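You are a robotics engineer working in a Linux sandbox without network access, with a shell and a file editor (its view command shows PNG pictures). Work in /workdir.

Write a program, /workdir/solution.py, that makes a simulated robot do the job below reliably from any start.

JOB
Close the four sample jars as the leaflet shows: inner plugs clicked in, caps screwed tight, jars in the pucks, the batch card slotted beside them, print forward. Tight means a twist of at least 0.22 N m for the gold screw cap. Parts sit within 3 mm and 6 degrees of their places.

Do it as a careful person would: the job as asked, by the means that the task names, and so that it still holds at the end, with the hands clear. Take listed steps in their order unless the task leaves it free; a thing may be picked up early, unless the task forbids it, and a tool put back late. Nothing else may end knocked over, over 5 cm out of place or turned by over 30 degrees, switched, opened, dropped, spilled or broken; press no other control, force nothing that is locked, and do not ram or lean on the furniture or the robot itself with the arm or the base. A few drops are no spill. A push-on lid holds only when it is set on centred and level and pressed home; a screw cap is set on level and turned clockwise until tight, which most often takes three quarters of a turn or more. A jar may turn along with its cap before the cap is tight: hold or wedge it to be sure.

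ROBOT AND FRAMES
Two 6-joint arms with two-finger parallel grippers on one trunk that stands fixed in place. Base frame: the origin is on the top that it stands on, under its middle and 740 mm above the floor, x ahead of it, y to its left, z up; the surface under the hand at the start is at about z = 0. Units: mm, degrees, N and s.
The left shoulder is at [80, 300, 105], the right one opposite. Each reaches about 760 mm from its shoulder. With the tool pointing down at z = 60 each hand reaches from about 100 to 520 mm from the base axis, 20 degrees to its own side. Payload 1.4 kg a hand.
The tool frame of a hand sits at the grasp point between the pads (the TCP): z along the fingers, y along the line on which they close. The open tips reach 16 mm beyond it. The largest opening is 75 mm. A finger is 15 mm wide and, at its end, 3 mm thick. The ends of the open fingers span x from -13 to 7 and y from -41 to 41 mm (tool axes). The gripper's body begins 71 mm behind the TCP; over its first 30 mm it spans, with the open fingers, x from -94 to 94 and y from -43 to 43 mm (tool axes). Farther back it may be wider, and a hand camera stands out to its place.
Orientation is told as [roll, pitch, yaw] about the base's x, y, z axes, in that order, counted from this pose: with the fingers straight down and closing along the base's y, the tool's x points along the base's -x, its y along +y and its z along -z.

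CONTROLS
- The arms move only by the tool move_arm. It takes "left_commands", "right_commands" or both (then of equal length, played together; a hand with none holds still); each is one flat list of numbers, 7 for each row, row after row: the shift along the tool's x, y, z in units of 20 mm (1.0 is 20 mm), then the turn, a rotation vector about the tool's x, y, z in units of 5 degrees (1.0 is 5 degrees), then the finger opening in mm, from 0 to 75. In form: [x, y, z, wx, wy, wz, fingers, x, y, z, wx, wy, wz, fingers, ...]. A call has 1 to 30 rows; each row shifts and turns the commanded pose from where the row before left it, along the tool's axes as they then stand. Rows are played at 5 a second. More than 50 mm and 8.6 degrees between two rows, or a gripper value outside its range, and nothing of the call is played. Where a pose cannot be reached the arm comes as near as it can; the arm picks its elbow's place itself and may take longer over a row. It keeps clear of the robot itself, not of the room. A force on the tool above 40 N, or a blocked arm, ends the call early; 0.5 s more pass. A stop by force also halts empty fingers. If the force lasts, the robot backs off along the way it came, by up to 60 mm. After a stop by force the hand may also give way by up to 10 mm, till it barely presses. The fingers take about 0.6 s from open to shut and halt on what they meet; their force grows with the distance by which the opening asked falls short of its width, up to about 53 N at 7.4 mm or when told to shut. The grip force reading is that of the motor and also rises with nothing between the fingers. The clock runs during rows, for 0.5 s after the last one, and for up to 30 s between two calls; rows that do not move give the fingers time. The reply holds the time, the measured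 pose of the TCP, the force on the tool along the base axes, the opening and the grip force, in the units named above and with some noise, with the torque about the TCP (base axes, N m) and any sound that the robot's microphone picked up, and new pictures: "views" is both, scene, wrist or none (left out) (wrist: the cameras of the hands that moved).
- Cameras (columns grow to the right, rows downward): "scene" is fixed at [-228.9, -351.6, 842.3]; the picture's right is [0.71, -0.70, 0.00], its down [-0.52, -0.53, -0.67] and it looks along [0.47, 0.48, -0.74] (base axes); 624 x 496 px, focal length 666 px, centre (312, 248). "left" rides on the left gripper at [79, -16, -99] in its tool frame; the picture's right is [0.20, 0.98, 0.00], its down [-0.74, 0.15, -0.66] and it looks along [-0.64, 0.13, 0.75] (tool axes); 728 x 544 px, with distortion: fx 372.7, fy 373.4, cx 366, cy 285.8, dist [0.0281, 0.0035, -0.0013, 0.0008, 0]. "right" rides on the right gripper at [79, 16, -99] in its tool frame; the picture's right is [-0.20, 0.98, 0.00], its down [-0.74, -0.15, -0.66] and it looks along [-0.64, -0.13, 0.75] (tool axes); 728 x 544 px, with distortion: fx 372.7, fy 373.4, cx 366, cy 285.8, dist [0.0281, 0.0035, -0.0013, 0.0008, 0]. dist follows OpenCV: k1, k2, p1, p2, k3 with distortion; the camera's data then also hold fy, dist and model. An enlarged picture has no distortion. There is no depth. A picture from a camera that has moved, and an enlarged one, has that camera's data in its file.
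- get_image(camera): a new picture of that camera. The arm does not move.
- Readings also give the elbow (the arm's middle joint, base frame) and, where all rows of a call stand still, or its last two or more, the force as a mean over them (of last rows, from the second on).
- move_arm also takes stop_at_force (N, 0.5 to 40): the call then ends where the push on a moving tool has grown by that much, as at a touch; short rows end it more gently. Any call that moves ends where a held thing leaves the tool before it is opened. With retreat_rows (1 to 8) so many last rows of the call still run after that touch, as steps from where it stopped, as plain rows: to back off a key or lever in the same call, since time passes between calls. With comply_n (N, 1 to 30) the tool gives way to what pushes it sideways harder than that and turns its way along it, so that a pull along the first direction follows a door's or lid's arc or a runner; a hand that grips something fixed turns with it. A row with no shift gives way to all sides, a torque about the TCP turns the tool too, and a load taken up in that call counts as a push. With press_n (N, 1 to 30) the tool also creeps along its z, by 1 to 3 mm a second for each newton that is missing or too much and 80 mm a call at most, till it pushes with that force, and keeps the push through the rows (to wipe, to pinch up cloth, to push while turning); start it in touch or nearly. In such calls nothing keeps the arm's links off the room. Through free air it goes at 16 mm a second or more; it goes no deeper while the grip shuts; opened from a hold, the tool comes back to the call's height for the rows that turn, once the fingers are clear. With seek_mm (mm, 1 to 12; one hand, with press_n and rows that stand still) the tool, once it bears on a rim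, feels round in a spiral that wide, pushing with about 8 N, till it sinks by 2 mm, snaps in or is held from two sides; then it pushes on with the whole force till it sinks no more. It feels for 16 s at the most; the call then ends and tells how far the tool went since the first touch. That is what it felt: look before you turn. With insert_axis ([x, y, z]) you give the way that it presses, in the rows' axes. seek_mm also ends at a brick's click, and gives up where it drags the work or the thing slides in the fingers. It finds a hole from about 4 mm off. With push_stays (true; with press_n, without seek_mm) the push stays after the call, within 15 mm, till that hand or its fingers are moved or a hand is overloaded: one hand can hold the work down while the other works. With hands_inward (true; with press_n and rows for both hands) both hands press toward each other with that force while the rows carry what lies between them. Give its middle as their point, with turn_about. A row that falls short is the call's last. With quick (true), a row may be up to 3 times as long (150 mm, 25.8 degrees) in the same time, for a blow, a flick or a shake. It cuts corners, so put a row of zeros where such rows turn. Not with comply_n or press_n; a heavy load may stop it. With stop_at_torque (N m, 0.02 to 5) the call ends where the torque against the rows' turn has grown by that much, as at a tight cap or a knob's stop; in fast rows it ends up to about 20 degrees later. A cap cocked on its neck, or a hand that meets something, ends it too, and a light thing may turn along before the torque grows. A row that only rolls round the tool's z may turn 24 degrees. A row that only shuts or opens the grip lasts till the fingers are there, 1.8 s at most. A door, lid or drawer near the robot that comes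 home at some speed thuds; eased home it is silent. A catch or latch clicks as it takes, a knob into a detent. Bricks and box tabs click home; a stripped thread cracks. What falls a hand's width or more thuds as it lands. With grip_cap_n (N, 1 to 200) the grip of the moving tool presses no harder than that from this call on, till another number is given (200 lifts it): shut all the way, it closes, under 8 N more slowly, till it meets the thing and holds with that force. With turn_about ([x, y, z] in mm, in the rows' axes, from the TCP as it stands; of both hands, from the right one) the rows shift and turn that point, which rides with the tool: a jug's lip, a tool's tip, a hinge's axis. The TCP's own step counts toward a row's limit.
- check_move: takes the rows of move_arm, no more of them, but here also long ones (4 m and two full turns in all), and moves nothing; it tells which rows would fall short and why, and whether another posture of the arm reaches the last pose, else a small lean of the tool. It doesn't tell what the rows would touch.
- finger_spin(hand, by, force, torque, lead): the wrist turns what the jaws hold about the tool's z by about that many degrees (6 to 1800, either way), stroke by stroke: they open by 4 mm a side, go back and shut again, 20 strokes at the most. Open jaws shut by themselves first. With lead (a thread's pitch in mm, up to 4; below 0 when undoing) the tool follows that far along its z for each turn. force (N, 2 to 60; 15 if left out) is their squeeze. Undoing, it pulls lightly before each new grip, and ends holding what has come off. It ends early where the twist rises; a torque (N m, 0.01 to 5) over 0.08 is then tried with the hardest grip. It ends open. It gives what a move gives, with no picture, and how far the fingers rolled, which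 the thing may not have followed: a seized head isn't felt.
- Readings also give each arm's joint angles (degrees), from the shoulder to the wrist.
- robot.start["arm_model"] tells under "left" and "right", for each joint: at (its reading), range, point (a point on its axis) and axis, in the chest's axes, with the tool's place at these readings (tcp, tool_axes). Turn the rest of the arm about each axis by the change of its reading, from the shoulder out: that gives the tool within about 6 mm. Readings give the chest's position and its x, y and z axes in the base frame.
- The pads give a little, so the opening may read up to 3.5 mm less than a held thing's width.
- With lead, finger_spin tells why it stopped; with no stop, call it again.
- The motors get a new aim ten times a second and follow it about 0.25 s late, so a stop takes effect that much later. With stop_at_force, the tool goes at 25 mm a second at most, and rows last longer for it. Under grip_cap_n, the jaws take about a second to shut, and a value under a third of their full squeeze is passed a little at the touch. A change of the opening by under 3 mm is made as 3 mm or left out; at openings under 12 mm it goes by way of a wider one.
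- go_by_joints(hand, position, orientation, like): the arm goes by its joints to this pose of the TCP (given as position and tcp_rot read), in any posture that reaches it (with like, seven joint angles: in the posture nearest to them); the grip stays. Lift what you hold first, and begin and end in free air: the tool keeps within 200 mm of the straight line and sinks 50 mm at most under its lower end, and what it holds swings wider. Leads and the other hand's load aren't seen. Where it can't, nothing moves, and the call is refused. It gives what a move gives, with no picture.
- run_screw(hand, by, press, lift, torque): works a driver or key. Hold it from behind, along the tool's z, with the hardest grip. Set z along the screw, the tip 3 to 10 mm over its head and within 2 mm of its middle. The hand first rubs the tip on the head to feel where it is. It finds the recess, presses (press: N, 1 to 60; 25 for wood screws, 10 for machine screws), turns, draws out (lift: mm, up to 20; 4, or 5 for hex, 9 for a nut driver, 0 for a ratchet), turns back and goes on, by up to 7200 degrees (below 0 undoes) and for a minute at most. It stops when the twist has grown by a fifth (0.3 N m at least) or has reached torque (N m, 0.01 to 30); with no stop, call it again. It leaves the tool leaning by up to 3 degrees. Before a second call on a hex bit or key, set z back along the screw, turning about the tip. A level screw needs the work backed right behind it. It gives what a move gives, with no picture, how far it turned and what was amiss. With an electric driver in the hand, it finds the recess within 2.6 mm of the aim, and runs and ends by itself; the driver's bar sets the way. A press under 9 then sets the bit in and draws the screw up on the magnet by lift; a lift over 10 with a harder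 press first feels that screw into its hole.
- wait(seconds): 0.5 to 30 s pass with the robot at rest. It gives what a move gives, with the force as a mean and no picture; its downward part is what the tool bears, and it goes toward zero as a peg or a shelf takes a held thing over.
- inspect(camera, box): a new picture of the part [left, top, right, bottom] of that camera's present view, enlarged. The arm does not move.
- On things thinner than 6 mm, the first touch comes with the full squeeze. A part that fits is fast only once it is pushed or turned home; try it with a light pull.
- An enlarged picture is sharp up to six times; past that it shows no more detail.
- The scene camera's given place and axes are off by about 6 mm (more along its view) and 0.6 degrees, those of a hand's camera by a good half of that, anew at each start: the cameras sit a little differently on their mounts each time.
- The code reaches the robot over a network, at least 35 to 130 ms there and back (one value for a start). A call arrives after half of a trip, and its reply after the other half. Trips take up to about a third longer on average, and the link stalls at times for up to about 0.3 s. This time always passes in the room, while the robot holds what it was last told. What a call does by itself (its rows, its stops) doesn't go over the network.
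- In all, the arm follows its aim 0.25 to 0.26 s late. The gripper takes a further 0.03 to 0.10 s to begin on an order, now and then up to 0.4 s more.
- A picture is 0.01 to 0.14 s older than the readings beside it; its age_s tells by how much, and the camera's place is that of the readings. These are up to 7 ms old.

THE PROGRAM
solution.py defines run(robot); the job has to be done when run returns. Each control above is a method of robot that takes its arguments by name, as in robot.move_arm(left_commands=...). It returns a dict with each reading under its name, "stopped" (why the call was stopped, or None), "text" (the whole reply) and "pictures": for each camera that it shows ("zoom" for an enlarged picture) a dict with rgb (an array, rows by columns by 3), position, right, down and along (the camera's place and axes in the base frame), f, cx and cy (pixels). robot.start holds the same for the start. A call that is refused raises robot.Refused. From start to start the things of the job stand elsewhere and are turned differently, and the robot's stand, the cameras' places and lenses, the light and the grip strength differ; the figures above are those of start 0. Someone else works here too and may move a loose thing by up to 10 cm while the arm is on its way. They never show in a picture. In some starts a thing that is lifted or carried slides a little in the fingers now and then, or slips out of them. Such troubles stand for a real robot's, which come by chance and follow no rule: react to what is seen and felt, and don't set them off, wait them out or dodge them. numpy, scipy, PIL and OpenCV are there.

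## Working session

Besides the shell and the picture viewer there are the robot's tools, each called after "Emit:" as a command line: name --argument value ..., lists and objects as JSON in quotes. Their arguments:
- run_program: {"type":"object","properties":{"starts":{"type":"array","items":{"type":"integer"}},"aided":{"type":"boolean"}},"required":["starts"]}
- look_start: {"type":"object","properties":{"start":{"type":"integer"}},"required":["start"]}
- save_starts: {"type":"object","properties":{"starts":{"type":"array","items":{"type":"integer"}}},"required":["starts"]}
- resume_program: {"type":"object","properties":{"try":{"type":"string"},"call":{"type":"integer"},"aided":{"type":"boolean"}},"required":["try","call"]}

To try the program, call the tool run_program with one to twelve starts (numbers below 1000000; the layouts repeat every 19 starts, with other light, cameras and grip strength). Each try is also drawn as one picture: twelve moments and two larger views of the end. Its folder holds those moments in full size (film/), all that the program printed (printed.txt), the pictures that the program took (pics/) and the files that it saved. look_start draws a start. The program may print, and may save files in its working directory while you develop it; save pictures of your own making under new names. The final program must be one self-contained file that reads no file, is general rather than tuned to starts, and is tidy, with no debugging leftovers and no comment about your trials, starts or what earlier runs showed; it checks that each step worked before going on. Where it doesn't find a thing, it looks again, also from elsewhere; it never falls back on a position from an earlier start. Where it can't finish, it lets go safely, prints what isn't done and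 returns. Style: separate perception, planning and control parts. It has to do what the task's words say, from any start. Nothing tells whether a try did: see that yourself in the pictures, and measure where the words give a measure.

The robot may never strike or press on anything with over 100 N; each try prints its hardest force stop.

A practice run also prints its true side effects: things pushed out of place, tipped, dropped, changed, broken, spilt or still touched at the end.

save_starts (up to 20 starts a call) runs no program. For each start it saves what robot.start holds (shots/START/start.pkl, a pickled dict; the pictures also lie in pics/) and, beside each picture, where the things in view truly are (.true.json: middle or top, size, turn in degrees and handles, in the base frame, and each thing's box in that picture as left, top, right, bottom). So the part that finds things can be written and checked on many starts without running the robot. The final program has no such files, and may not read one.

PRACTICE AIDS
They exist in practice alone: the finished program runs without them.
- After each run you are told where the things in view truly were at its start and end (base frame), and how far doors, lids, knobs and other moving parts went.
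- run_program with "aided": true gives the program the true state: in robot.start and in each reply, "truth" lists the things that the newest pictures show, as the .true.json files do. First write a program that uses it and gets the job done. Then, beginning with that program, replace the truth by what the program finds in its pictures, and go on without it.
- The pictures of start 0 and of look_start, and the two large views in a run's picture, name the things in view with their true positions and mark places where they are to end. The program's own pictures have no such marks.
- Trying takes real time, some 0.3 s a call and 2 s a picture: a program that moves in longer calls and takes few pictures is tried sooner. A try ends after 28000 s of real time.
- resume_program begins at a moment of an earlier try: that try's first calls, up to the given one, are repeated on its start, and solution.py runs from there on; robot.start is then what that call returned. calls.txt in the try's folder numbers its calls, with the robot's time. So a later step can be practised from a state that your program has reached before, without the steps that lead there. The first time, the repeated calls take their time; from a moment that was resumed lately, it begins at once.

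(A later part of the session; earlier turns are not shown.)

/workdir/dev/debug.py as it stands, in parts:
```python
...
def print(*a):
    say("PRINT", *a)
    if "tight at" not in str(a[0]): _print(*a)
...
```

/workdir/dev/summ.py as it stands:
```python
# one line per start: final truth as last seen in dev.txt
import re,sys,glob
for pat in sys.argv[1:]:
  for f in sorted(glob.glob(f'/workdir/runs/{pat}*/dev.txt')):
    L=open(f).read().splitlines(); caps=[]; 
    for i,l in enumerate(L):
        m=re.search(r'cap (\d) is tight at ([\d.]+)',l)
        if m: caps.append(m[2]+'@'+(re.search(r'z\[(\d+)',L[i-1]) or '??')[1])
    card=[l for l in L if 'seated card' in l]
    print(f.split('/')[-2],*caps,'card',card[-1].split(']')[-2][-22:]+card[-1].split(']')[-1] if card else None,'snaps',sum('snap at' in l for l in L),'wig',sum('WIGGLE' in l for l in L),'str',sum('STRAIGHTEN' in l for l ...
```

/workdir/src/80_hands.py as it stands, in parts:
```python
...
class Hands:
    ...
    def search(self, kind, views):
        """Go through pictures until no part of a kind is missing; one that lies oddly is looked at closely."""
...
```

Emit:
run_program --starts '[218,219,220,221,222,223,224,225,226,227,228,229]' --aided true

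```text
start 218: the program ran to its end; ended at 916 s after 629 calls; force stops 0; side effects: none; picture: runs/060_start218/film.png
truly, at the start (base frame, mm): sample jar middle [220.0, 300.0, 21.0], turned -97.0 degrees; sample jar middle [327.0, 321.0, 21.0], turned 91.0 degrees; sample jar middle [125.0, 178.0, 21.0], turned 175.0 degrees; sample jar middle [231.0, 213.0, 21.0], turned 2.0 degrees; batch card middle [454.0, -53.0, 47.0], turned -55.0 degrees; white inner plug middle [263.0, 553.0, 24.0], turned -101.0 degrees; gold screw cap middle [174.0, 66.0, 11.0], turned -86.0 degrees; white inner plug middle [251.0, 489.0, 24.0], turned -101.0 degrees; gold screw cap middle [95.0, 42.0, 11.0], turned 0.0 degrees; white inner plug middle [328.0, 541.0, 24.0], turned -101.0 degrees; gold screw cap middle [301.0, 87.0, 11.0], turned -153.0 degrees; white inner plug middle [315.0, 476.0, 24.0], turned -101.0 degrees; gold screw cap middle [214.0, -87.0, 11.0], turned 60.0 degrees; leaflet middle [647.0, 343.0, 133.0], turned -74.0 degrees; plug board middle [289.0, 515.0, 10.0], turned -101.0 degrees; card stand middle [454.0, -53.0, 14.0], turned -55.0 degrees
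truly, at the end (base frame, mm): sample jar middle [419.0, 248.0, 51.0], turned 32.0 degrees; sample jar middle [419.0, 165.0, 51.0], turned 8.0 degrees; sample jar middle [421.0, 333.0, 51.0], turned 175.0 degrees; batch card middle [420.0, 78.0, 47.0], turned -90.0 degrees; gold screw cap middle [421.0, 333.0, 68.0], turned -73.0 degrees; gold screw cap middle [419.0, 165.0, 68.0], turned 136.0 degrees; gold screw cap middle [419.0, 248.0, 68.0], turned 78.0 degrees; plug board middle [289.0, 515.0, 10.0], turned -101.0 degrees

start 219: the program ran to its end; ended at 997 s after 657 calls; force stops 0; side effects: none; picture: runs/060_start219/film.png
truly, at the start (base frame, mm): sample jar middle [191.0, 123.0, 21.0], turned 95.0 degrees; sample jar middle [273.0, 122.0, 21.0], turned 90.0 degrees; sample jar middle [152.0, 19.0, 21.0], turned 18.0 degrees; sample jar middle [328.0, 0.0, 21.0], turned 158.0 degrees; batch card middle [434.0, -208.0, 47.0], turned -64.0 degrees; white inner plug middle [259.0, 414.0, 24.0], turned -106.0 degrees; gold screw cap middle [187.0, -81.0, 11.0], turned -13.0 degrees; white inner plug middle [241.0, 351.0, 24.0], turned -106.0 degrees; gold screw cap middle [190.0, -241.0, 11.0], turned -179.0 degrees; white inner plug middle [322.0, 396.0, 24.0], turned -106.0 degrees; gold screw cap middle [288.0, -92.0, 11.0], turned -89.0 degrees; white inner plug middle [304.0, 333.0, 24.0], turned -106.0 degrees; gold screw cap middle [320.0, -239.0, 11.0], turned -46.0 degrees; card stand middle [434.0, -208.0, 14.0], turned -64.0 degrees; plug board middle [282.0, 374.0, 10.0], turned -106.0 degrees; leaflet middle [636.0, 56.0, 133.0], turned -83.0 degrees
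truly, at the end (base frame, mm): sample jar middle [420.0, 98.0, 51.0], turned -60.0 degrees; sample jar middle [421.0, 266.0, 51.0], turned -69.0 degrees; sample jar middle [420.0, 183.0, 51.0], turned -118.0 degrees; sample jar middle [421.0, 14.0, 51.0], turned -27.0 degrees; batch card middle [420.0, -72.0, 47.0], turned -90.0 degrees; gold screw cap middle [421.0, 266.0, 68.0], turned 26.0 degrees; gold screw cap middle [421.0, 14.0, 68.0], turned -151.0 degrees; gold screw cap middle [420.0, 183.0, 68.0], turned -89.0 degrees; gold screw cap middle [420.0, 98.0, 68.0], turned -40.0 degrees; plug board middle [282.0, 374.0, 10.0], turned -106.0 degrees; card stand middle [434.0, -208.0, 14.0], turned -64.0 degrees

start 220: the program ran to its end; ended at 1024 s after 675 calls; force stops 0; side effects: none; picture: runs/060_start220/film.png
truly, at the start (base frame, mm): sample jar middle [216.0, 39.0, 21.0], turned -74.0 degrees; sample jar middle [326.0, 70.0, 21.0], turned 159.0 degrees; sample jar middle [209.0, -69.0, 21.0], turned -154.0 degrees; sample jar middle [307.0, -28.0, 21.0], turned 45.0 degrees; batch card middle [453.0, -309.0, 47.0], turned -126.0 degrees; white inner plug middle [268.0, 308.0, 24.0], turned -92.0 degrees; gold screw cap middle [251.0, -208.0, 11.0], turned 78.0 degrees; white inner plug middle [266.0, 242.0, 24.0], turned -92.0 degrees; gold screw cap middle [249.0, -378.0, 11.0], turned -13.0 degrees; white inner plug middle [334.0, 306.0, 24.0], turned -92.0 degrees; gold screw cap middle [313.0, -110.0, 11.0], turned -93.0 degrees; white inner plug middle [332.0, 240.0, 24.0], turned -92.0 degrees; gold screw cap middle [348.0, -290.0, 11.0], turned 20.0 degrees; card stand middle [453.0, -309.0, 14.0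], turned -126.0 degrees; plug board middle [300.0, 274.0, 10.0], turned -92.0 degrees; leaflet middle [668.0, -60.0, 133.0], turned -88.0 degrees
truly, at the end (base frame, mm): sample jar middle [419.0, -86.0, 51.0], turned 50.0 degrees; sample jar middle [420.0, 82.0, 51.0], turned 64.0 degrees; sample jar middle [420.0, -1.0, 51.0], turned -83.0 degrees; batch card middle [420.0, -172.0, 47.0], turned -90.0 degrees; gold screw cap middle [419.0, -86.0, 68.0], turned 74.0 degrees; gold screw cap middle [420.0, -1.0, 68.0], turned 47.0 degrees; white inner plug middle [419.0, -86.0, 70.0], turned 74.0 degrees; gold screw cap middle [420.0, 82.0, 68.0], turned 37.0 degrees; plug board middle [300.0, 274.0, 10.0], turned -92.0 degrees; card stand middle [452.0, -309.0, 14.0], turned -126.0 degrees
the cap of puck 3: a cap was no longer where it had been seen

start 221: the program ran to its end; ended at 1027 s after 662 calls; force stops 0; side effects: none; picture: runs/060_start221/film.png
truly, at the start (base frame, mm): sample jar middle [305.0, 202.0, 21.0], turned -97.0 degrees; sample jar middle [325.0, 110.0, 21.0], turned -38.0 degrees; sample jar middle [170.0, 30.0, 21.0], turned 72.0 degrees; sample jar middle [285.0, 5.0, 21.0], turned 19.0 degrees; batch card middle [537.0, -208.0, 47.0], turned -75.0 degrees; white inner plug middle [193.0, 363.0, 24.0], turned -74.0 degrees; gold screw cap middle [119.0, -160.0, 11.0], turned -34.0 degrees; white inner plug middle [210.0, 300.0, 24.0], turned -74.0 degrees; white inner plug middle [256.0, 381.0, 24.0], turned -74.0 degrees; gold screw cap middle [328.0, -131.0, 11.0], turned -89.0 degrees; white inner plug middle [274.0, 317.0, 24.0], turned -74.0 degrees; gold screw cap middle [339.0, -244.0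, 11.0], turned 64.0 degrees; card stand middle [537.0, -208.0, 14.0], turned -75.0 degrees; plug board middle [233.0, 340.0, 10.0], turned -74.0 degrees; leaflet middle [642.0, 168.0, 133.0], turned -97.0 degrees
truly, at the end (base frame, mm): sample jar middle [420.0, 99.0, 51.0], turned 164.0 degrees; sample jar middle [421.0, 14.0, 51.0], turned -131.0 degrees; batch card middle [420.0, -71.0, 47.0], turned -90.0 degrees; gold screw cap middle [421.0, 14.0, 68.0], turned -64.0 degrees; gold screw cap middle [420.0, 266.0, 68.0], turned -69.0 degrees; gold screw cap middle [421.0, 182.0, 68.0], turned -92.0 degrees; gold screw cap middle [420.0, 99.0, 68.0], turned 73.0 degrees; plug board middle [233.0, 340.0, 10.0], turned -74.0 degrees

start 222: the program ran to its end; ended at 994 s after 684 calls; force stops 0; side effects: none; picture: runs/060_start222/film.png
truly, at the start (base frame, mm): sample jar middle [295.0, 91.0, 21.0], turned -120.0 degrees; sample jar middle [303.0, 207.0, 21.0], turned -102.0 degrees; sample jar middle [119.0, 110.0, 21.0], turned 134.0 degrees; sample jar middle [296.0, -7.0, 21.0], turned 9.0 degrees; batch card middle [450.0, -233.0, 47.0], turned -112.0 degrees; white inner plug middle [276.0, 398.0, 24.0], turned -107.0 degrees; gold screw cap middle [182.0, -62.0, 11.0], turned 31.0 degrees; white inner plug middle [257.0, 335.0, 24.0], turned -107.0 degrees; gold screw cap middle [126.0, -173.0, 11.0], turned -26.0 degrees; white inner plug middle [339.0, 379.0, 24.0], turned -107.0 degrees; gold screw cap middle [276.0, -86.0, 11.0], turned -88.0 degrees; white inner plug middle [320.0, 316.0, 24.0], turned -107.0 degrees; gold screw cap middle [222.0, -180.0, 11.0], turned -98.0 degrees; card stand middle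 [450.0, -233.0, 14.0], turned -112.0 degrees; plug board middle [298.0, 357.0, 10.0], turned -107.0 degrees; leaflet middle [649.0, 95.0, 133.0], turned -89.0 degrees
truly, at the end (base frame, mm): sample jar middle [421.0, 182.0, 51.0], turned 55.0 degrees; sample jar middle [420.0, 267.0, 51.0], turned 80.0 degrees; sample jar middle [419.0, 98.0, 51.0], turned -23.0 degrees; sample jar middle [420.0, 15.0, 51.0], turned -154.0 degrees; batch card middle [419.0, -72.0, 47.0], turned -90.0 degrees; gold screw cap middle [420.0, 267.0, 68.0], turned 71.0 degrees; gold screw cap middle [420.0, 15.0, 68.0], turned -46.0 degrees; gold screw cap middle [421.0, 182.0, 68.0], turned -102.0 degrees; gold screw cap middle [419.0, 98.0, 68.0], turned -98.0 degrees; plug board middle [298.0, 357.0, 10.0], turned -107.0 degrees; card stand middle [450.0, -233.0, 14.0], turned -113.0 degrees

start 223: the program ran to its end; ended at 1046 s after 730 calls; force stops 0; side effects: none; picture: runs/060_start223/film.png
truly, at the start (base frame, mm): sample jar middle [234.0, 332.0, 21.0], turned 86.0 degrees; sample jar middle [292.0, 241.0, 21.0], turned 4.0 degrees; sample jar middle [178.0, 173.0, 21.0], turned -93.0 degrees; sample jar middle [316.0, 138.0, 21.0], turned -163.0 degrees; batch card middle [514.0, -51.0, 47.0], turned -92.0 degrees; white inner plug middle [268.0, 521.0, 24.0], turned -112.0 degrees; gold screw cap middle [222.0, 88.0, 11.0], turned -110.0 degrees; white inner plug middle [244.0, 460.0, 24.0], turned -112.0 degrees; gold screw cap middle [116.0, 77.0, 11.0], turned -99.0 degrees; white inner plug middle [329.0, 496.0, 24.0], turned -112.0 degrees; gold screw cap middle [352.0, -3.0, 11.0], turned 85.0 degrees; white inner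 plug middle [305.0, 435.0, 24.0], turned -112.0 degrees; gold screw cap middle [216.0, -100.0, 11.0], turned 150.0 degrees; plug board middle [286.0, 478.0, 10.0], turned -112.0 degrees; card stand middle [514.0, -51.0, 14.0], turned -92.0 degrees
truly, at the end (base frame, mm): sample jar middle [419.0, 248.0, 51.0], turned -156.0 degrees; sample jar middle [420.0, 417.0, 51.0], turned -82.0 degrees; sample jar middle [419.0, 165.0, 51.0], turned 89.0 degrees; sample jar middle [420.0, 333.0, 51.0], turned 125.0 degrees; batch card middle [420.0, 79.0, 47.0], turned -90.0 degrees; gold screw cap middle [420.0, 417.0, 68.0], turned -70.0 degrees; gold screw cap middle [420.0, 333.0, 68.0], turned -90.0 degrees; gold screw cap middle [419.0, 248.0, 68.0], turned 82.0 degrees; gold screw cap middle [419.0, 165.0, 68.0], turned 173.0 degrees; plug board middle [286.0, 478.0, 10.0], turned -112.0 degrees
the jar of puck 2: a jar was no longer where it had been seen
the plug of puck 4: the left arm lost the plug
the plug of puck 4: the plug is not to be seen at its place

start 224: the program ran to its end; ended at 1176 s after 783 calls; force stops 0; side effects: none; picture: runs/060_start224/film.png
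truly, at the start (base frame, mm): sample jar middle [245.0, 99.0, 21.0], turned -82.0 degrees; sample jar middle [308.0, 0.0, 21.0], turned 57.0 degrees; sample jar middle [169.0, 66.0, 21.0], turned -171.0 degrees; sample jar middle [285.0, -91.0, 21.0], turned -68.0 degrees; batch card middle [481.0, -341.0, 47.0], turned -74.0 degrees; white inner plug middle [253.0, 308.0, 24.0], turned -89.0 degrees; gold screw cap middle [178.0, -104.0, 11.0], turned -68.0 degrees; white inner plug middle [254.0, 242.0, 24.0], turned -89.0 degrees; gold screw cap middle [265.0, -375.0, 11.0], turned -152.0 degrees; white inner plug middle [319.0, 309.0, 24.0], turned -89.0 degrees; white inner plug middle [320.0, 243.0, 24.0], turned -89.0 degrees; gold screw cap middle [378.0, -315.0, 11.0], turned -92.0 degrees; card stand middle [481.0, -341.0, 14.0], turned -74.0 degrees; plug board middle [287.0, 276.0, 10.0], turned -89.0 degrees; leaflet middle [617.0, 83.0, 133.0], turned -80.0 degrees; red tote middle [700.0, 520.0, 45.0], turned -86.0 degrees
truly, at the end (base frame, mm): sample jar middle [420.0, 83.0, 51.0], turned 130.0 degrees; sample jar middle [420.0, -86.0, 51.0], turned -53.0 degrees; sample jar middle [420.0, 166.0, 51.0], turned 59.0 degrees; sample jar middle [419.0, -2.0, 51.0], turned 135.0 degrees; batch card middle [419.0, -171.0, 47.0], turned -90.0 degrees; white inner plug middle [420.0, -86.0, 70.0], turned 74.0 degrees; gold screw cap middle [420.0, 166.0, 68.0], turned -69.0 degrees; white inner plug middle [419.0, -2.0, 70.0], turned 107.0 degrees; gold screw cap middle [420.0, -86.0, 68.0], turned -87.0 degrees; gold screw cap middle [420.0, 83.0, 68.0], turned -75.0 degrees; gold screw cap middle [419.0, -2.0, 68.0], turned -101.0 degrees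; plug board middle [287.0, 276.0, 10.0], turned -89.0 degrees; card stand middle [480.0, -341.0, 14.0], turned -74.0 degrees
the jar of puck 2: the left arm lost the jar

start 225: the program ran to its end; ended at 1062 s after 674 calls; force stops 0; side effects: none; picture: runs/060_start225/film.png
truly, at the start (base frame, mm): sample jar middle [217.0, 106.0, 21.0], turned -93.0 degrees; sample jar middle [300.0, 65.0, 21.0], turned -68.0 degrees; sample jar middle [204.0, -22.0, 21.0], turned -29.0 degrees; sample jar middle [321.0, -49.0, 21.0], turned -145.0 degrees; batch card middle [537.0, -290.0, 47.0], turned -97.0 degrees; white inner plug middle [193.0, 264.0, 24.0], turned -90.0 degrees; gold screw cap middle [209.0, -203.0, 11.0], turned -66.0 degrees; white inner plug middle [192.0, 198.0, 24.0], turned -90.0 degrees; gold screw cap middle [175.0, -313.0, 11.0], turned 60.0 degrees; white inner plug middle [259.0, 264.0, 24.0], turned -90.0 degrees; gold screw cap middle [310.0, -199.0, 11.0], turned 162.0 degrees; gold screw cap middle [435.0, -311.0, 11.0], turned 99.0 degrees; card stand middle [537.0, -290.0, 14.0], turned -97.0 degrees; plug board middle [225.0, 231.0, 10.0], turned -90.0 degrees; leaflet middle [596.0, 0.0, 133.0], turned -90.0 degrees; red tote middle [700.0, 520.0, 45.0], turned -86.0 degrees
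truly, at the end (base frame, mm): sample jar middle [420.0, 166.0, 51.0], turned 122.0 degrees; sample jar middle [419.0, 83.0, 51.0], turned 142.0 degrees; sample jar middle [420.0, -2.0, 51.0], turned 165.0 degrees; sample jar middle [419.0, -86.0, 51.0], turned 86.0 degrees; batch card middle [420.0, -173.0, 47.0], turned -90.0 degrees; white inner plug middle [419.0, -86.0, 70.0], turned 68.0 degrees; gold screw cap middle [420.0, -2.0, 68.0], turned -66.0 degrees; white inner plug middle [420.0, -2.0, 70.0], turned 155.0 degrees; gold screw cap middle [419.0, -86.0, 68.0], turned 27.0 degrees; gold screw cap middle [420.0, 166.0, 68.0], turned 178.0 degrees; gold screw cap middle [419.0, 83.0, 68.0], turned 119.0 degrees; plug board middle [225.0, 231.0, 10.0], turned -90.0 degrees; card stand middle [537.0, -290.0, 14.0], turned -97.0 degrees

start 226: the program ran to its end; ended at 995 s after 658 calls; force stops 0; side effects: none; picture: runs/060_start226/film.png
truly, at the start (base frame, mm): sample jar middle [164.0, 140.0, 21.0], turned -168.0 degrees; sample jar middle [290.0, 93.0, 21.0], turned -80.0 degrees; sample jar middle [123.0, 49.0, 21.0], turned 178.0 degrees; sample jar middle [304.0, 11.0, 21.0], turned 19.0 degrees; batch card middle [459.0, -244.0, 47.0], turned -112.0 degrees; white inner plug middle [217.0, 322.0, 24.0], turned -80.0 degrees; gold screw cap middle [214.0, -149.0, 11.0], turned -141.0 degrees; white inner plug middle [229.0, 257.0, 24.0], turned -80.0 degrees; gold screw cap middle [104.0, -108.0, 11.0], turned 108.0 degrees; white inner plug middle [282.0, 334.0, 24.0], turned -80.0 degrees; gold screw cap middle [341.0, -107.0, 11.0], turned 100.0 degrees; white inner plug middle [294.0, 269.0, 24.0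], turned -80.0 degrees; gold screw cap middle [336.0, -193.0, 11.0], turned -78.0 degrees; card stand middle [459.0, -244.0, 14.0], turned -112.0 degrees; plug board middle [256.0, 295.0, 10.0], turned -80.0 degrees; leaflet middle [661.0, 45.0, 133.0], turned -85.0 degrees
truly, at the end (base frame, mm): sample jar middle [420.0, 98.0, 51.0], turned 27.0 degrees; sample jar middle [420.0, 183.0, 51.0], turned 132.0 degrees; sample jar middle [420.0, 267.0, 51.0], turned 55.0 degrees; sample jar middle [421.0, 14.0, 51.0], turned -132.0 degrees; batch card middle [420.0, -72.0, 47.0], turned -90.0 degrees; gold screw cap middle [420.0, 267.0, 68.0], turned -119.0 degrees; gold screw cap middle [420.0, 98.0, 68.0], turned 105.0 degrees; gold screw cap middle [420.0, 183.0, 68.0], turned 95.0 degrees; gold screw cap middle [421.0, 14.0, 68.0], turned -84.0 degrees; plug board middle [256.0, 295.0, 10.0], turned -80.0 degrees; card stand middle [458.0, -243.0, 14.0], turned -112.0 degrees
the jar of puck 2: a jar was no longer where it had been seen

start 227: the program ran to its end; ended at 1001 s after 667 calls; force stops 0; side effects: none; picture: runs/060_start227/film.png
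truly, at the start (base frame, mm): sample jar middle [138.0, 125.0, 21.0], turned -34.0 degrees; sample jar middle [303.0, 139.0, 21.0], turned 59.0 degrees; sample jar middle [175.0, 34.0, 21.0], turned 61.0 degrees; sample jar middle [310.0, -22.0, 21.0], turned -11.0 degrees; white inner plug middle [236.0, 336.0, 24.0], turned -81.0 degrees; gold screw cap middle [221.0, -106.0, 11.0], turned -45.0 degrees; white inner plug middle [246.0, 271.0, 24.0], turned -81.0 degrees; gold screw cap middle [231.0, -200.0, 11.0], turned 147.0 degrees; white inner plug middle [301.0, 347.0, 24.0], turned -81.0 degrees; gold screw cap middle [452.0, -190.0, 11.0], turned 20.0 degrees; white inner plug middle [312.0, 282.0, 24.0], turned -81.0 degrees; gold screw cap middle [386.0, -310.0, 11.0], turned -167.0 degrees; plug board middle [274.0, 309.0, 10.0], turned -81.0 degrees; card stand middle [541.0, -206.0, 14.0], turned -96.0 degrees; leaflet middle [652.0, 132.0, 133.0], turned -110.0 degrees
truly, at the end (base frame, mm): sample jar middle [420.0, 98.0, 51.0], turned -179.0 degrees; sample jar middle [420.0, 182.0, 51.0], turned -118.0 degrees; sample jar middle [420.0, 266.0, 51.0], turned -67.0 degrees; sample jar middle [419.0, 14.0, 51.0], turned -163.0 degrees; batch card middle [420.0, -71.0, 47.0], turned -90.0 degrees; gold screw cap middle [420.0, 266.0, 68.0], turned -7.0 degrees; gold screw cap middle [420.0, 182.0, 68.0], turned 159.0 degrees; gold screw cap middle [419.0, 14.0, 68.0], turned 16.0 degrees; gold screw cap middle [420.0, 98.0, 68.0], turned -148.0 degrees; plug board middle [274.0, 309.0, 10.0], turned -81.0 degrees

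start 228: the program ran to its end; ended at 988 s after 644 calls; force stops 0; side effects: none; picture: runs/060_start228/film.png
truly, at the start (base frame, mm): sample jar middle [252.0, 96.0, 21.0], turned 75.0 degrees; sample jar middle [336.0, 122.0, 21.0], turned -65.0 degrees; sample jar middle [164.0, 10.0, 21.0], turned 106.0 degrees; sample jar middle [281.0, -8.0, 21.0], turned -142.0 degrees; batch card middle [479.0, -231.0, 47.0], turned -121.0 degrees; white inner plug middle [252.0, 378.0, 24.0], turned -96.0 degrees; gold screw cap middle [120.0, -80.0, 11.0], turned 8.0 degrees; white inner plug middle [244.0, 312.0, 24.0], turned -96.0 degrees; white inner plug middle [317.0, 370.0, 24.0], turned -96.0 degrees; gold screw cap middle [353.0, -156.0, 11.0], turned -110.0 degrees; white inner plug middle [310.0, 305.0, 24.0], turned -96.0 degrees; gold screw cap middle [384.0, -259.0, 11.0], turned 74.0 degrees; card stand middle [479.0, -231.0, 14.0], turned -121.0 degrees; plug board middle [281.0, 341.0, 10.0], turned -96.0 degrees; leaflet middle [628.0, 124.0, 133.0], turned -95.0 degrees
truly, at the end (base frame, mm): sample jar middle [420.0, 183.0, 51.0], turned -56.0 degrees; sample jar middle [420.0, 14.0, 51.0], turned 125.0 degrees; sample jar middle [420.0, 267.0, 51.0], turned -8.0 degrees; sample jar middle [419.0, 99.0, 51.0], turned 49.0 degrees; batch card middle [420.0, -71.0, 47.0], turned -90.0 degrees; gold screw cap middle [420.0, 267.0, 68.0], turned 71.0 degrees; gold screw cap middle [420.0, 14.0, 68.0], turned -5.0 degrees; gold screw cap middle [420.0, 183.0, 68.0], turned -110.0 degrees; gold screw cap middle [419.0, 99.0, 68.0], turned 72.0 degrees; plug board middle [281.0, 341.0, 10.0], turned -96.0 degrees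; card stand middle [479.0, -231.0, 14.0], turned -122.0 degrees

start 229: the program ran to its end; ended at 999 s after 678 calls; force stops 0; side effects: none; picture: runs/060_start229/film.png
truly, at the start (base frame, mm): sample jar middle [251.0, 345.0, 21.0], turned 159.0 degrees; sample jar middle [338.0, 294.0, 21.0], turned -155.0 degrees; sample jar middle [239.0, 227.0, 21.0], turned 94.0 degrees; sample jar middle [326.0, 185.0, 21.0], turned -49.0 degrees; batch card middle [495.0, -6.0, 47.0], turned -113.0 degrees; white inner plug middle [205.0, 538.0, 24.0], turned -67.0 degrees; gold screw cap middle [137.0, 192.0, 11.0], turned -159.0 degrees; gold screw cap middle [135.0, -6.0, 11.0], turned 26.0 degrees; white inner plug middle [266.0, 564.0, 24.0], turned -67.0 degrees; gold screw cap middle [237.0, 78.0, 11.0], turned -146.0 degrees; gold screw cap middle [352.0, 27.0, 11.0], turned -136.0 degrees; leaflet middle [662.0, 338.0, 133.0], turned -96.0 degrees; plug board middle [248.0, 521.0, 10.0], turned -67.0 degrees; card stand middle [495.0, -6.0, 14.0], turned -113.0 degrees
truly, at the end (base frame, mm): sample jar middle [420.0, 299.0, 51.0], turned -77.0 degrees; sample jar middle [419.0, 466.0, 51.0], turned 115.0 degrees; sample jar middle [421.0, 214.0, 51.0], turned -40.0 degrees; sample jar middle [420.0, 383.0, 51.0], turned 126.0 degrees; batch card middle [420.0, 129.0, 47.0], turned -90.0 degrees; gold screw cap middle [421.0, 214.0, 68.0], turned 170.0 degrees; gold screw cap middle [420.0, 383.0, 68.0], turned 88.0 degrees; gold screw cap middle [419.0, 466.0, 68.0], turned -97.0 degrees; gold screw cap middle [420.0, 299.0, 68.0], turned -137.0 degrees; plug board middle [248.0, 521.0, 10.0], turned -67.0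 degrees
the jar of puck 4: a jar was no longer where it had been seen
```

```bash
cd /workdir && python3 dev/summ.py 060; grep -n -B6 -A26 "lost the plug$" runs/060_start223/dev.txt | cut -c1-200
```

```text
060_start218 0.37@58 0.31@58 0.35@58 0.34@58 card z[12.0, 82.0t0y-90 snaps 4 wig 1 str 0 rec 0
060_start219 0.42@58 0.36@58 0.36@58 0.36@58 card z[12.0, 82.0t0y-90 snaps 4 wig 0 str 0 rec 0
060_start220 0.38@58 0.45@58 0.42@58 0.35@58 card z[12.0, 82.0t0y-90 snaps 4 wig 0 str 0 rec 1
060_start221 0.36@58 0.36@58 0.34@58 0.31@58 card z[12.0, 82.0t0y-90 snaps 4 wig 1 str 0 rec 0
060_start222 0.33@58 0.29@58 0.31@58 0.30@58 card z[12.0, 82.0t2y-90 snaps 4 wig 0 str 0 rec 0
060_start223 0.30@58 0.33@58 0.36@58 0.34@58 card z[12.0, 82.0t0y-90 snaps 4 wig 0 str 0 rec 3
060_start224 0.32@58 0.34@58 0.30@58 0.29@58 card z[12.0, 82.0t2y-90 snaps 4 wig 1 str 0 rec 1
060_start225 0.33@58 0.38@58 0.29@58 0.29@58 card z[12.0, 82.0t0y-90 snaps 4 wig 0 str 0 rec 0
060_start226 0.31@58 0.37@58 0.40@58 0.38@58 card z[12.0, 82.0t0y-90 snaps 4 wig 0 str 0 rec 1
060_start227 0.35@58 0.36@58 0.32@58 0.36@58 card z[12.0, 82.0t0y-90 snaps 4 wig 1 str 0 rec 0
060_start228 0.32@58 0.34@58 0.30@58 0.33@58 card z[12.0, 82.0t0y-90 snaps 4 wig 1 str 0 rec 0
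060_start229 0.37@58 0.33@58 0.39@58 0.39@58 card z[12.0, 82.0t0y-90 snaps 4 wig 0 str 0 rec 1
96-[367 #253] PLAN left plug [278.5 522.3  20. ] -> [420.2 161.   66.5] merit 13.3 lean 12 grip [-3.5  0.  20.8] heading 0 
97-[372 #255]   confirm plug True 0.91/127 r0.60/25 [278.8 522.6  20. ] moved [0.3 0.3 0. ] dz 0.4 T[268, 521]z[20.0, 27.0]t0y-112
98-[374 #257]   confirm plug True 0.94/132 r0.00/0 [279.5 522.1  20. ] moved [ 0.7 -0.5  0. ] dz 1.0 T[268, 521]z[20.0, 27.0]t0y-112
99-[383 #265]   grip w 43.0 11.9
100-[383 #265]   tips at 3.7
101-[389 #268]    * stopped in row 20 (left hand): the held thing left the tool; the commanded pose is now the measured one
102:[389 #268] PRINT the plug of puck 4: the left arm lost the plug
103-[389 #268]   RECOVER
104-[394 #273]  strangers ['[528. 301.   4.]t0q0.77S T[523, 307]z[0.0, 7.0]t0y-64', '[528. 301.   4.]t0q0.77S T[523, 307]z[0.0, 7.0]t0y-64', '[483. 286.  58.]t92q0.61 ', '[529. 301.   4.]t0q0.77S T[52
105-[394 #273] searched plug missing 0 [528. 301.   4.]t0 [0, 1, 2]
106-[394 #274] PLAN left plug [528.3 301.1   0. ] -> [420.2 161.   66.5] merit 11.2 lean 5 grip [-2.   0.  20.4] heading 0 
107-[400 #276]   confirm plug True 0.91/126 r0.71/12 [528.3 302.6   0. ] moved [-0.   1.5  0. ] dz -0.4 T[523, 307]z[0.0, 7.0]t0y-64
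108-[402 #278]   confirm plug True 0.82/113 r0.73/19 [528.2 302.4   0. ] moved [-0.1 -0.2  0. ] dz -0.4 T[523, 307]z[0.0, 7.0]t0y-64
109-[420 #295]   grip w 43.0 13.9
110-[420 #295]   tips at 0.8
111-[424 #299]   held 0.82/98 [-0.   1.6  0.8  0.1 -0.5  0. ] R0.85/240 w 43.0 at [422.7 165.4  87.8] t1 T[422, 169]z[84.0, 92.0]t1y-84
112-[426 #301]   held 0.81/97 [-0.  0.  0.  0.  0.  0.] R0.83/226 w 43.0 at [423.  163.1  79.6] t1 T[422, 166]z[76.0, 83.0]t0y-84
113-[430 #306]   down [ 0.5  0.6  3.1  0.1 -0.   0. ] [1.8, -1.6, 2.5]
114-[437 #311]   stand_over plug left lean 12 stroke 0.0 merit 14.0
115-[437 #312]   seated plug 0.44/61 R0.85/240 None 
116-[440 #315]   seated plug 0.39/54 R0.86/274 None 
117-[444 #318]   seated plug 0.27/37 R0.92/222 None 
118-[450 #321]   seated plug 0.47/66 R0.85/134 None 
119-[454 #324]  strangers []
120-[460 #327]  strangers []
121-[466 #330]  strangers ['[266. 141.   4.]t0q0.80S T[266, 139]z[0.0, 7.0]t0y-57', '[265. 140.   4.]t0q0.79S T[266, 139]z[0.0, 7.0]t0y-57', '[264. 138.   1.]t180q0.61 T[266, 139]z[0.0, 7.0]t0y-57', '
122-[466 #330] searched plug missing 0 [266. 141.   4.]t0 [0, 1, 2]
123-[466 #330] PRINT the plug of puck 4: the plug is not to be seen at its place
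124-[466 #330]   RECOVER
125-[472 #333] PLAN left plug [265.5 140.6   0. ] -> [420.2 161.   66.5] merit 12.7 lean 12 grip [-3.5  0.  20.8] heading 45 
126-[476 #335]   confirm plug True 0.92/128 R0.92/205 [265.5 140.3   0. ] moved [ 0.  -0.3  0. ] dz -0.1 T[266, 139]z[0.0, 7.0]t0y-57
127-[478 #337]   confirm plug True 0.91/125 R0.87/60 [266.1 139.8   0. ] moved [ 0.6 -0.5  0. ] dz 0.2 T[266, 139]z[0.0, 7.0]t0y-57
128-[488 #345]   grip w 43.0 13.3
```

```bash
cd /workdir && cat > dev/tips.py <<'EOF'
import glob,re,sys,numpy as np
out=[]
for r in sys.argv[1:]:
  for f in sorted(glob.glob(f'/workdir/runs/{r}_*/dev.txt')):
    L=open(f).read().splitlines()
    for i,l in enumerate(L):
        if 'tips at' in l and re.search(r'grip w 4[23]',L[i-1]):
            tips=float(l.split()[-1]); res='?'; down=None
            for m in L[i+1:i+12]:
                if 'lost the plug' in m: res='LOST'; break
                if ' down [' in m: down=m.split('down ')[1]
                if 'seated plug' in m:
                    res='GONE' if 'None' in m else 'ok '+m.split(']')[1].split('[')[1]; break
            out.append((tips,res,f.split('/')[-2],down))
t=np.array([o[0] for o in out]); print(len(t),np.histogram(t,[-1,1,1.5,2,2.5,3,3.5,4,5,9]))
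for o in sorted(out):
    if o[0]<1.6 or o[0]>3.6 or not o[1].startswith('ok'): print(o)
EOF
python3 dev/tips.py 049 054 055 060
```

```text
198 (array([ 1,  1,  7, 64, 74, 40,  8,  2,  0]), array([-1. ,  1. ,  1.5,  2. ,  2.5,  3. ,  3.5,  4. ,  5. ,  9. ]))
(-12.7, '?', '054_start205', '[ 1.6  0.3  3.5  0.  -0.2  0.2] [-0.3, -0.2, 0.9]')
(0.8, 'GONE', '060_start223', '[ 0.5  0.6  3.1  0.1 -0.   0. ] [1.8, -1.6, 2.5]')
(1.2, 'ok  0.3  0.6  1.1 -0.3 -0.3  0. ', '055_start217', '[ 0.5  0.2  3.4 -0.  -0.1 -0. ] [0.6, 0.1, -0.7]')
(1.5, 'ok -0.8  0.4  0.7 -0.3 -0.5 -0. ', '049_start161', '[ 1.1  0.8  2.9 -0.1 -0.3  0.1] [1.0, -0.1, 1.3]')
(2.1, 'LOST', '049_start149', None)
(2.5, 'LOST', '049_start134', None)
(2.5, 'LOST', '054_start205', None)
(3.0, 'GONE', '055_start211', '[ 0.9  0.   3.4  0.  -0.2  0.1] [0.2, 0.5, 0.8]')
(3.7, 'LOST', '060_start223', None)
(3.7, 'ok  0.5 -0.4  0.9  0.1 -0.4 -0. ', '054_start204', '[ 0.2 -0.8  2.7  0.  -0.1 -0. ] [0.6, -0.6, 0.8]')
(3.9, 'ok  0.4  0.1  0.8  0.2 -0.2 -0. ', '055_start215', '[-0.2  0.8  2.1 -0.1  0.2  0.3] [-0.2, -0.1, -0.2]')
(3.9, 'ok -0.3 -0.5  0.7 -0.2 -0.6  0. ', '055_start59', '[-0.6 -0.1  0.9  0.1  0.   0. ] [1.5, -0.5, 1.9]')
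(4.0, 'ok  0.6  0.5  0.6 -0.1 -0.3  0. ', '049_start177', '[ 0.2  0.9  1.5 -0.1 -0.  -0. ] [0.1, 0.0, 0.2]')
(4.3, 'ok  0.2 -0.4  0.5  0.2 -0.5 -0. ', '054_start211', '[ 0.1  0.1  1.6 -0.1 -0.2  0.2] [1.3, -2.1, 0.9]')
```

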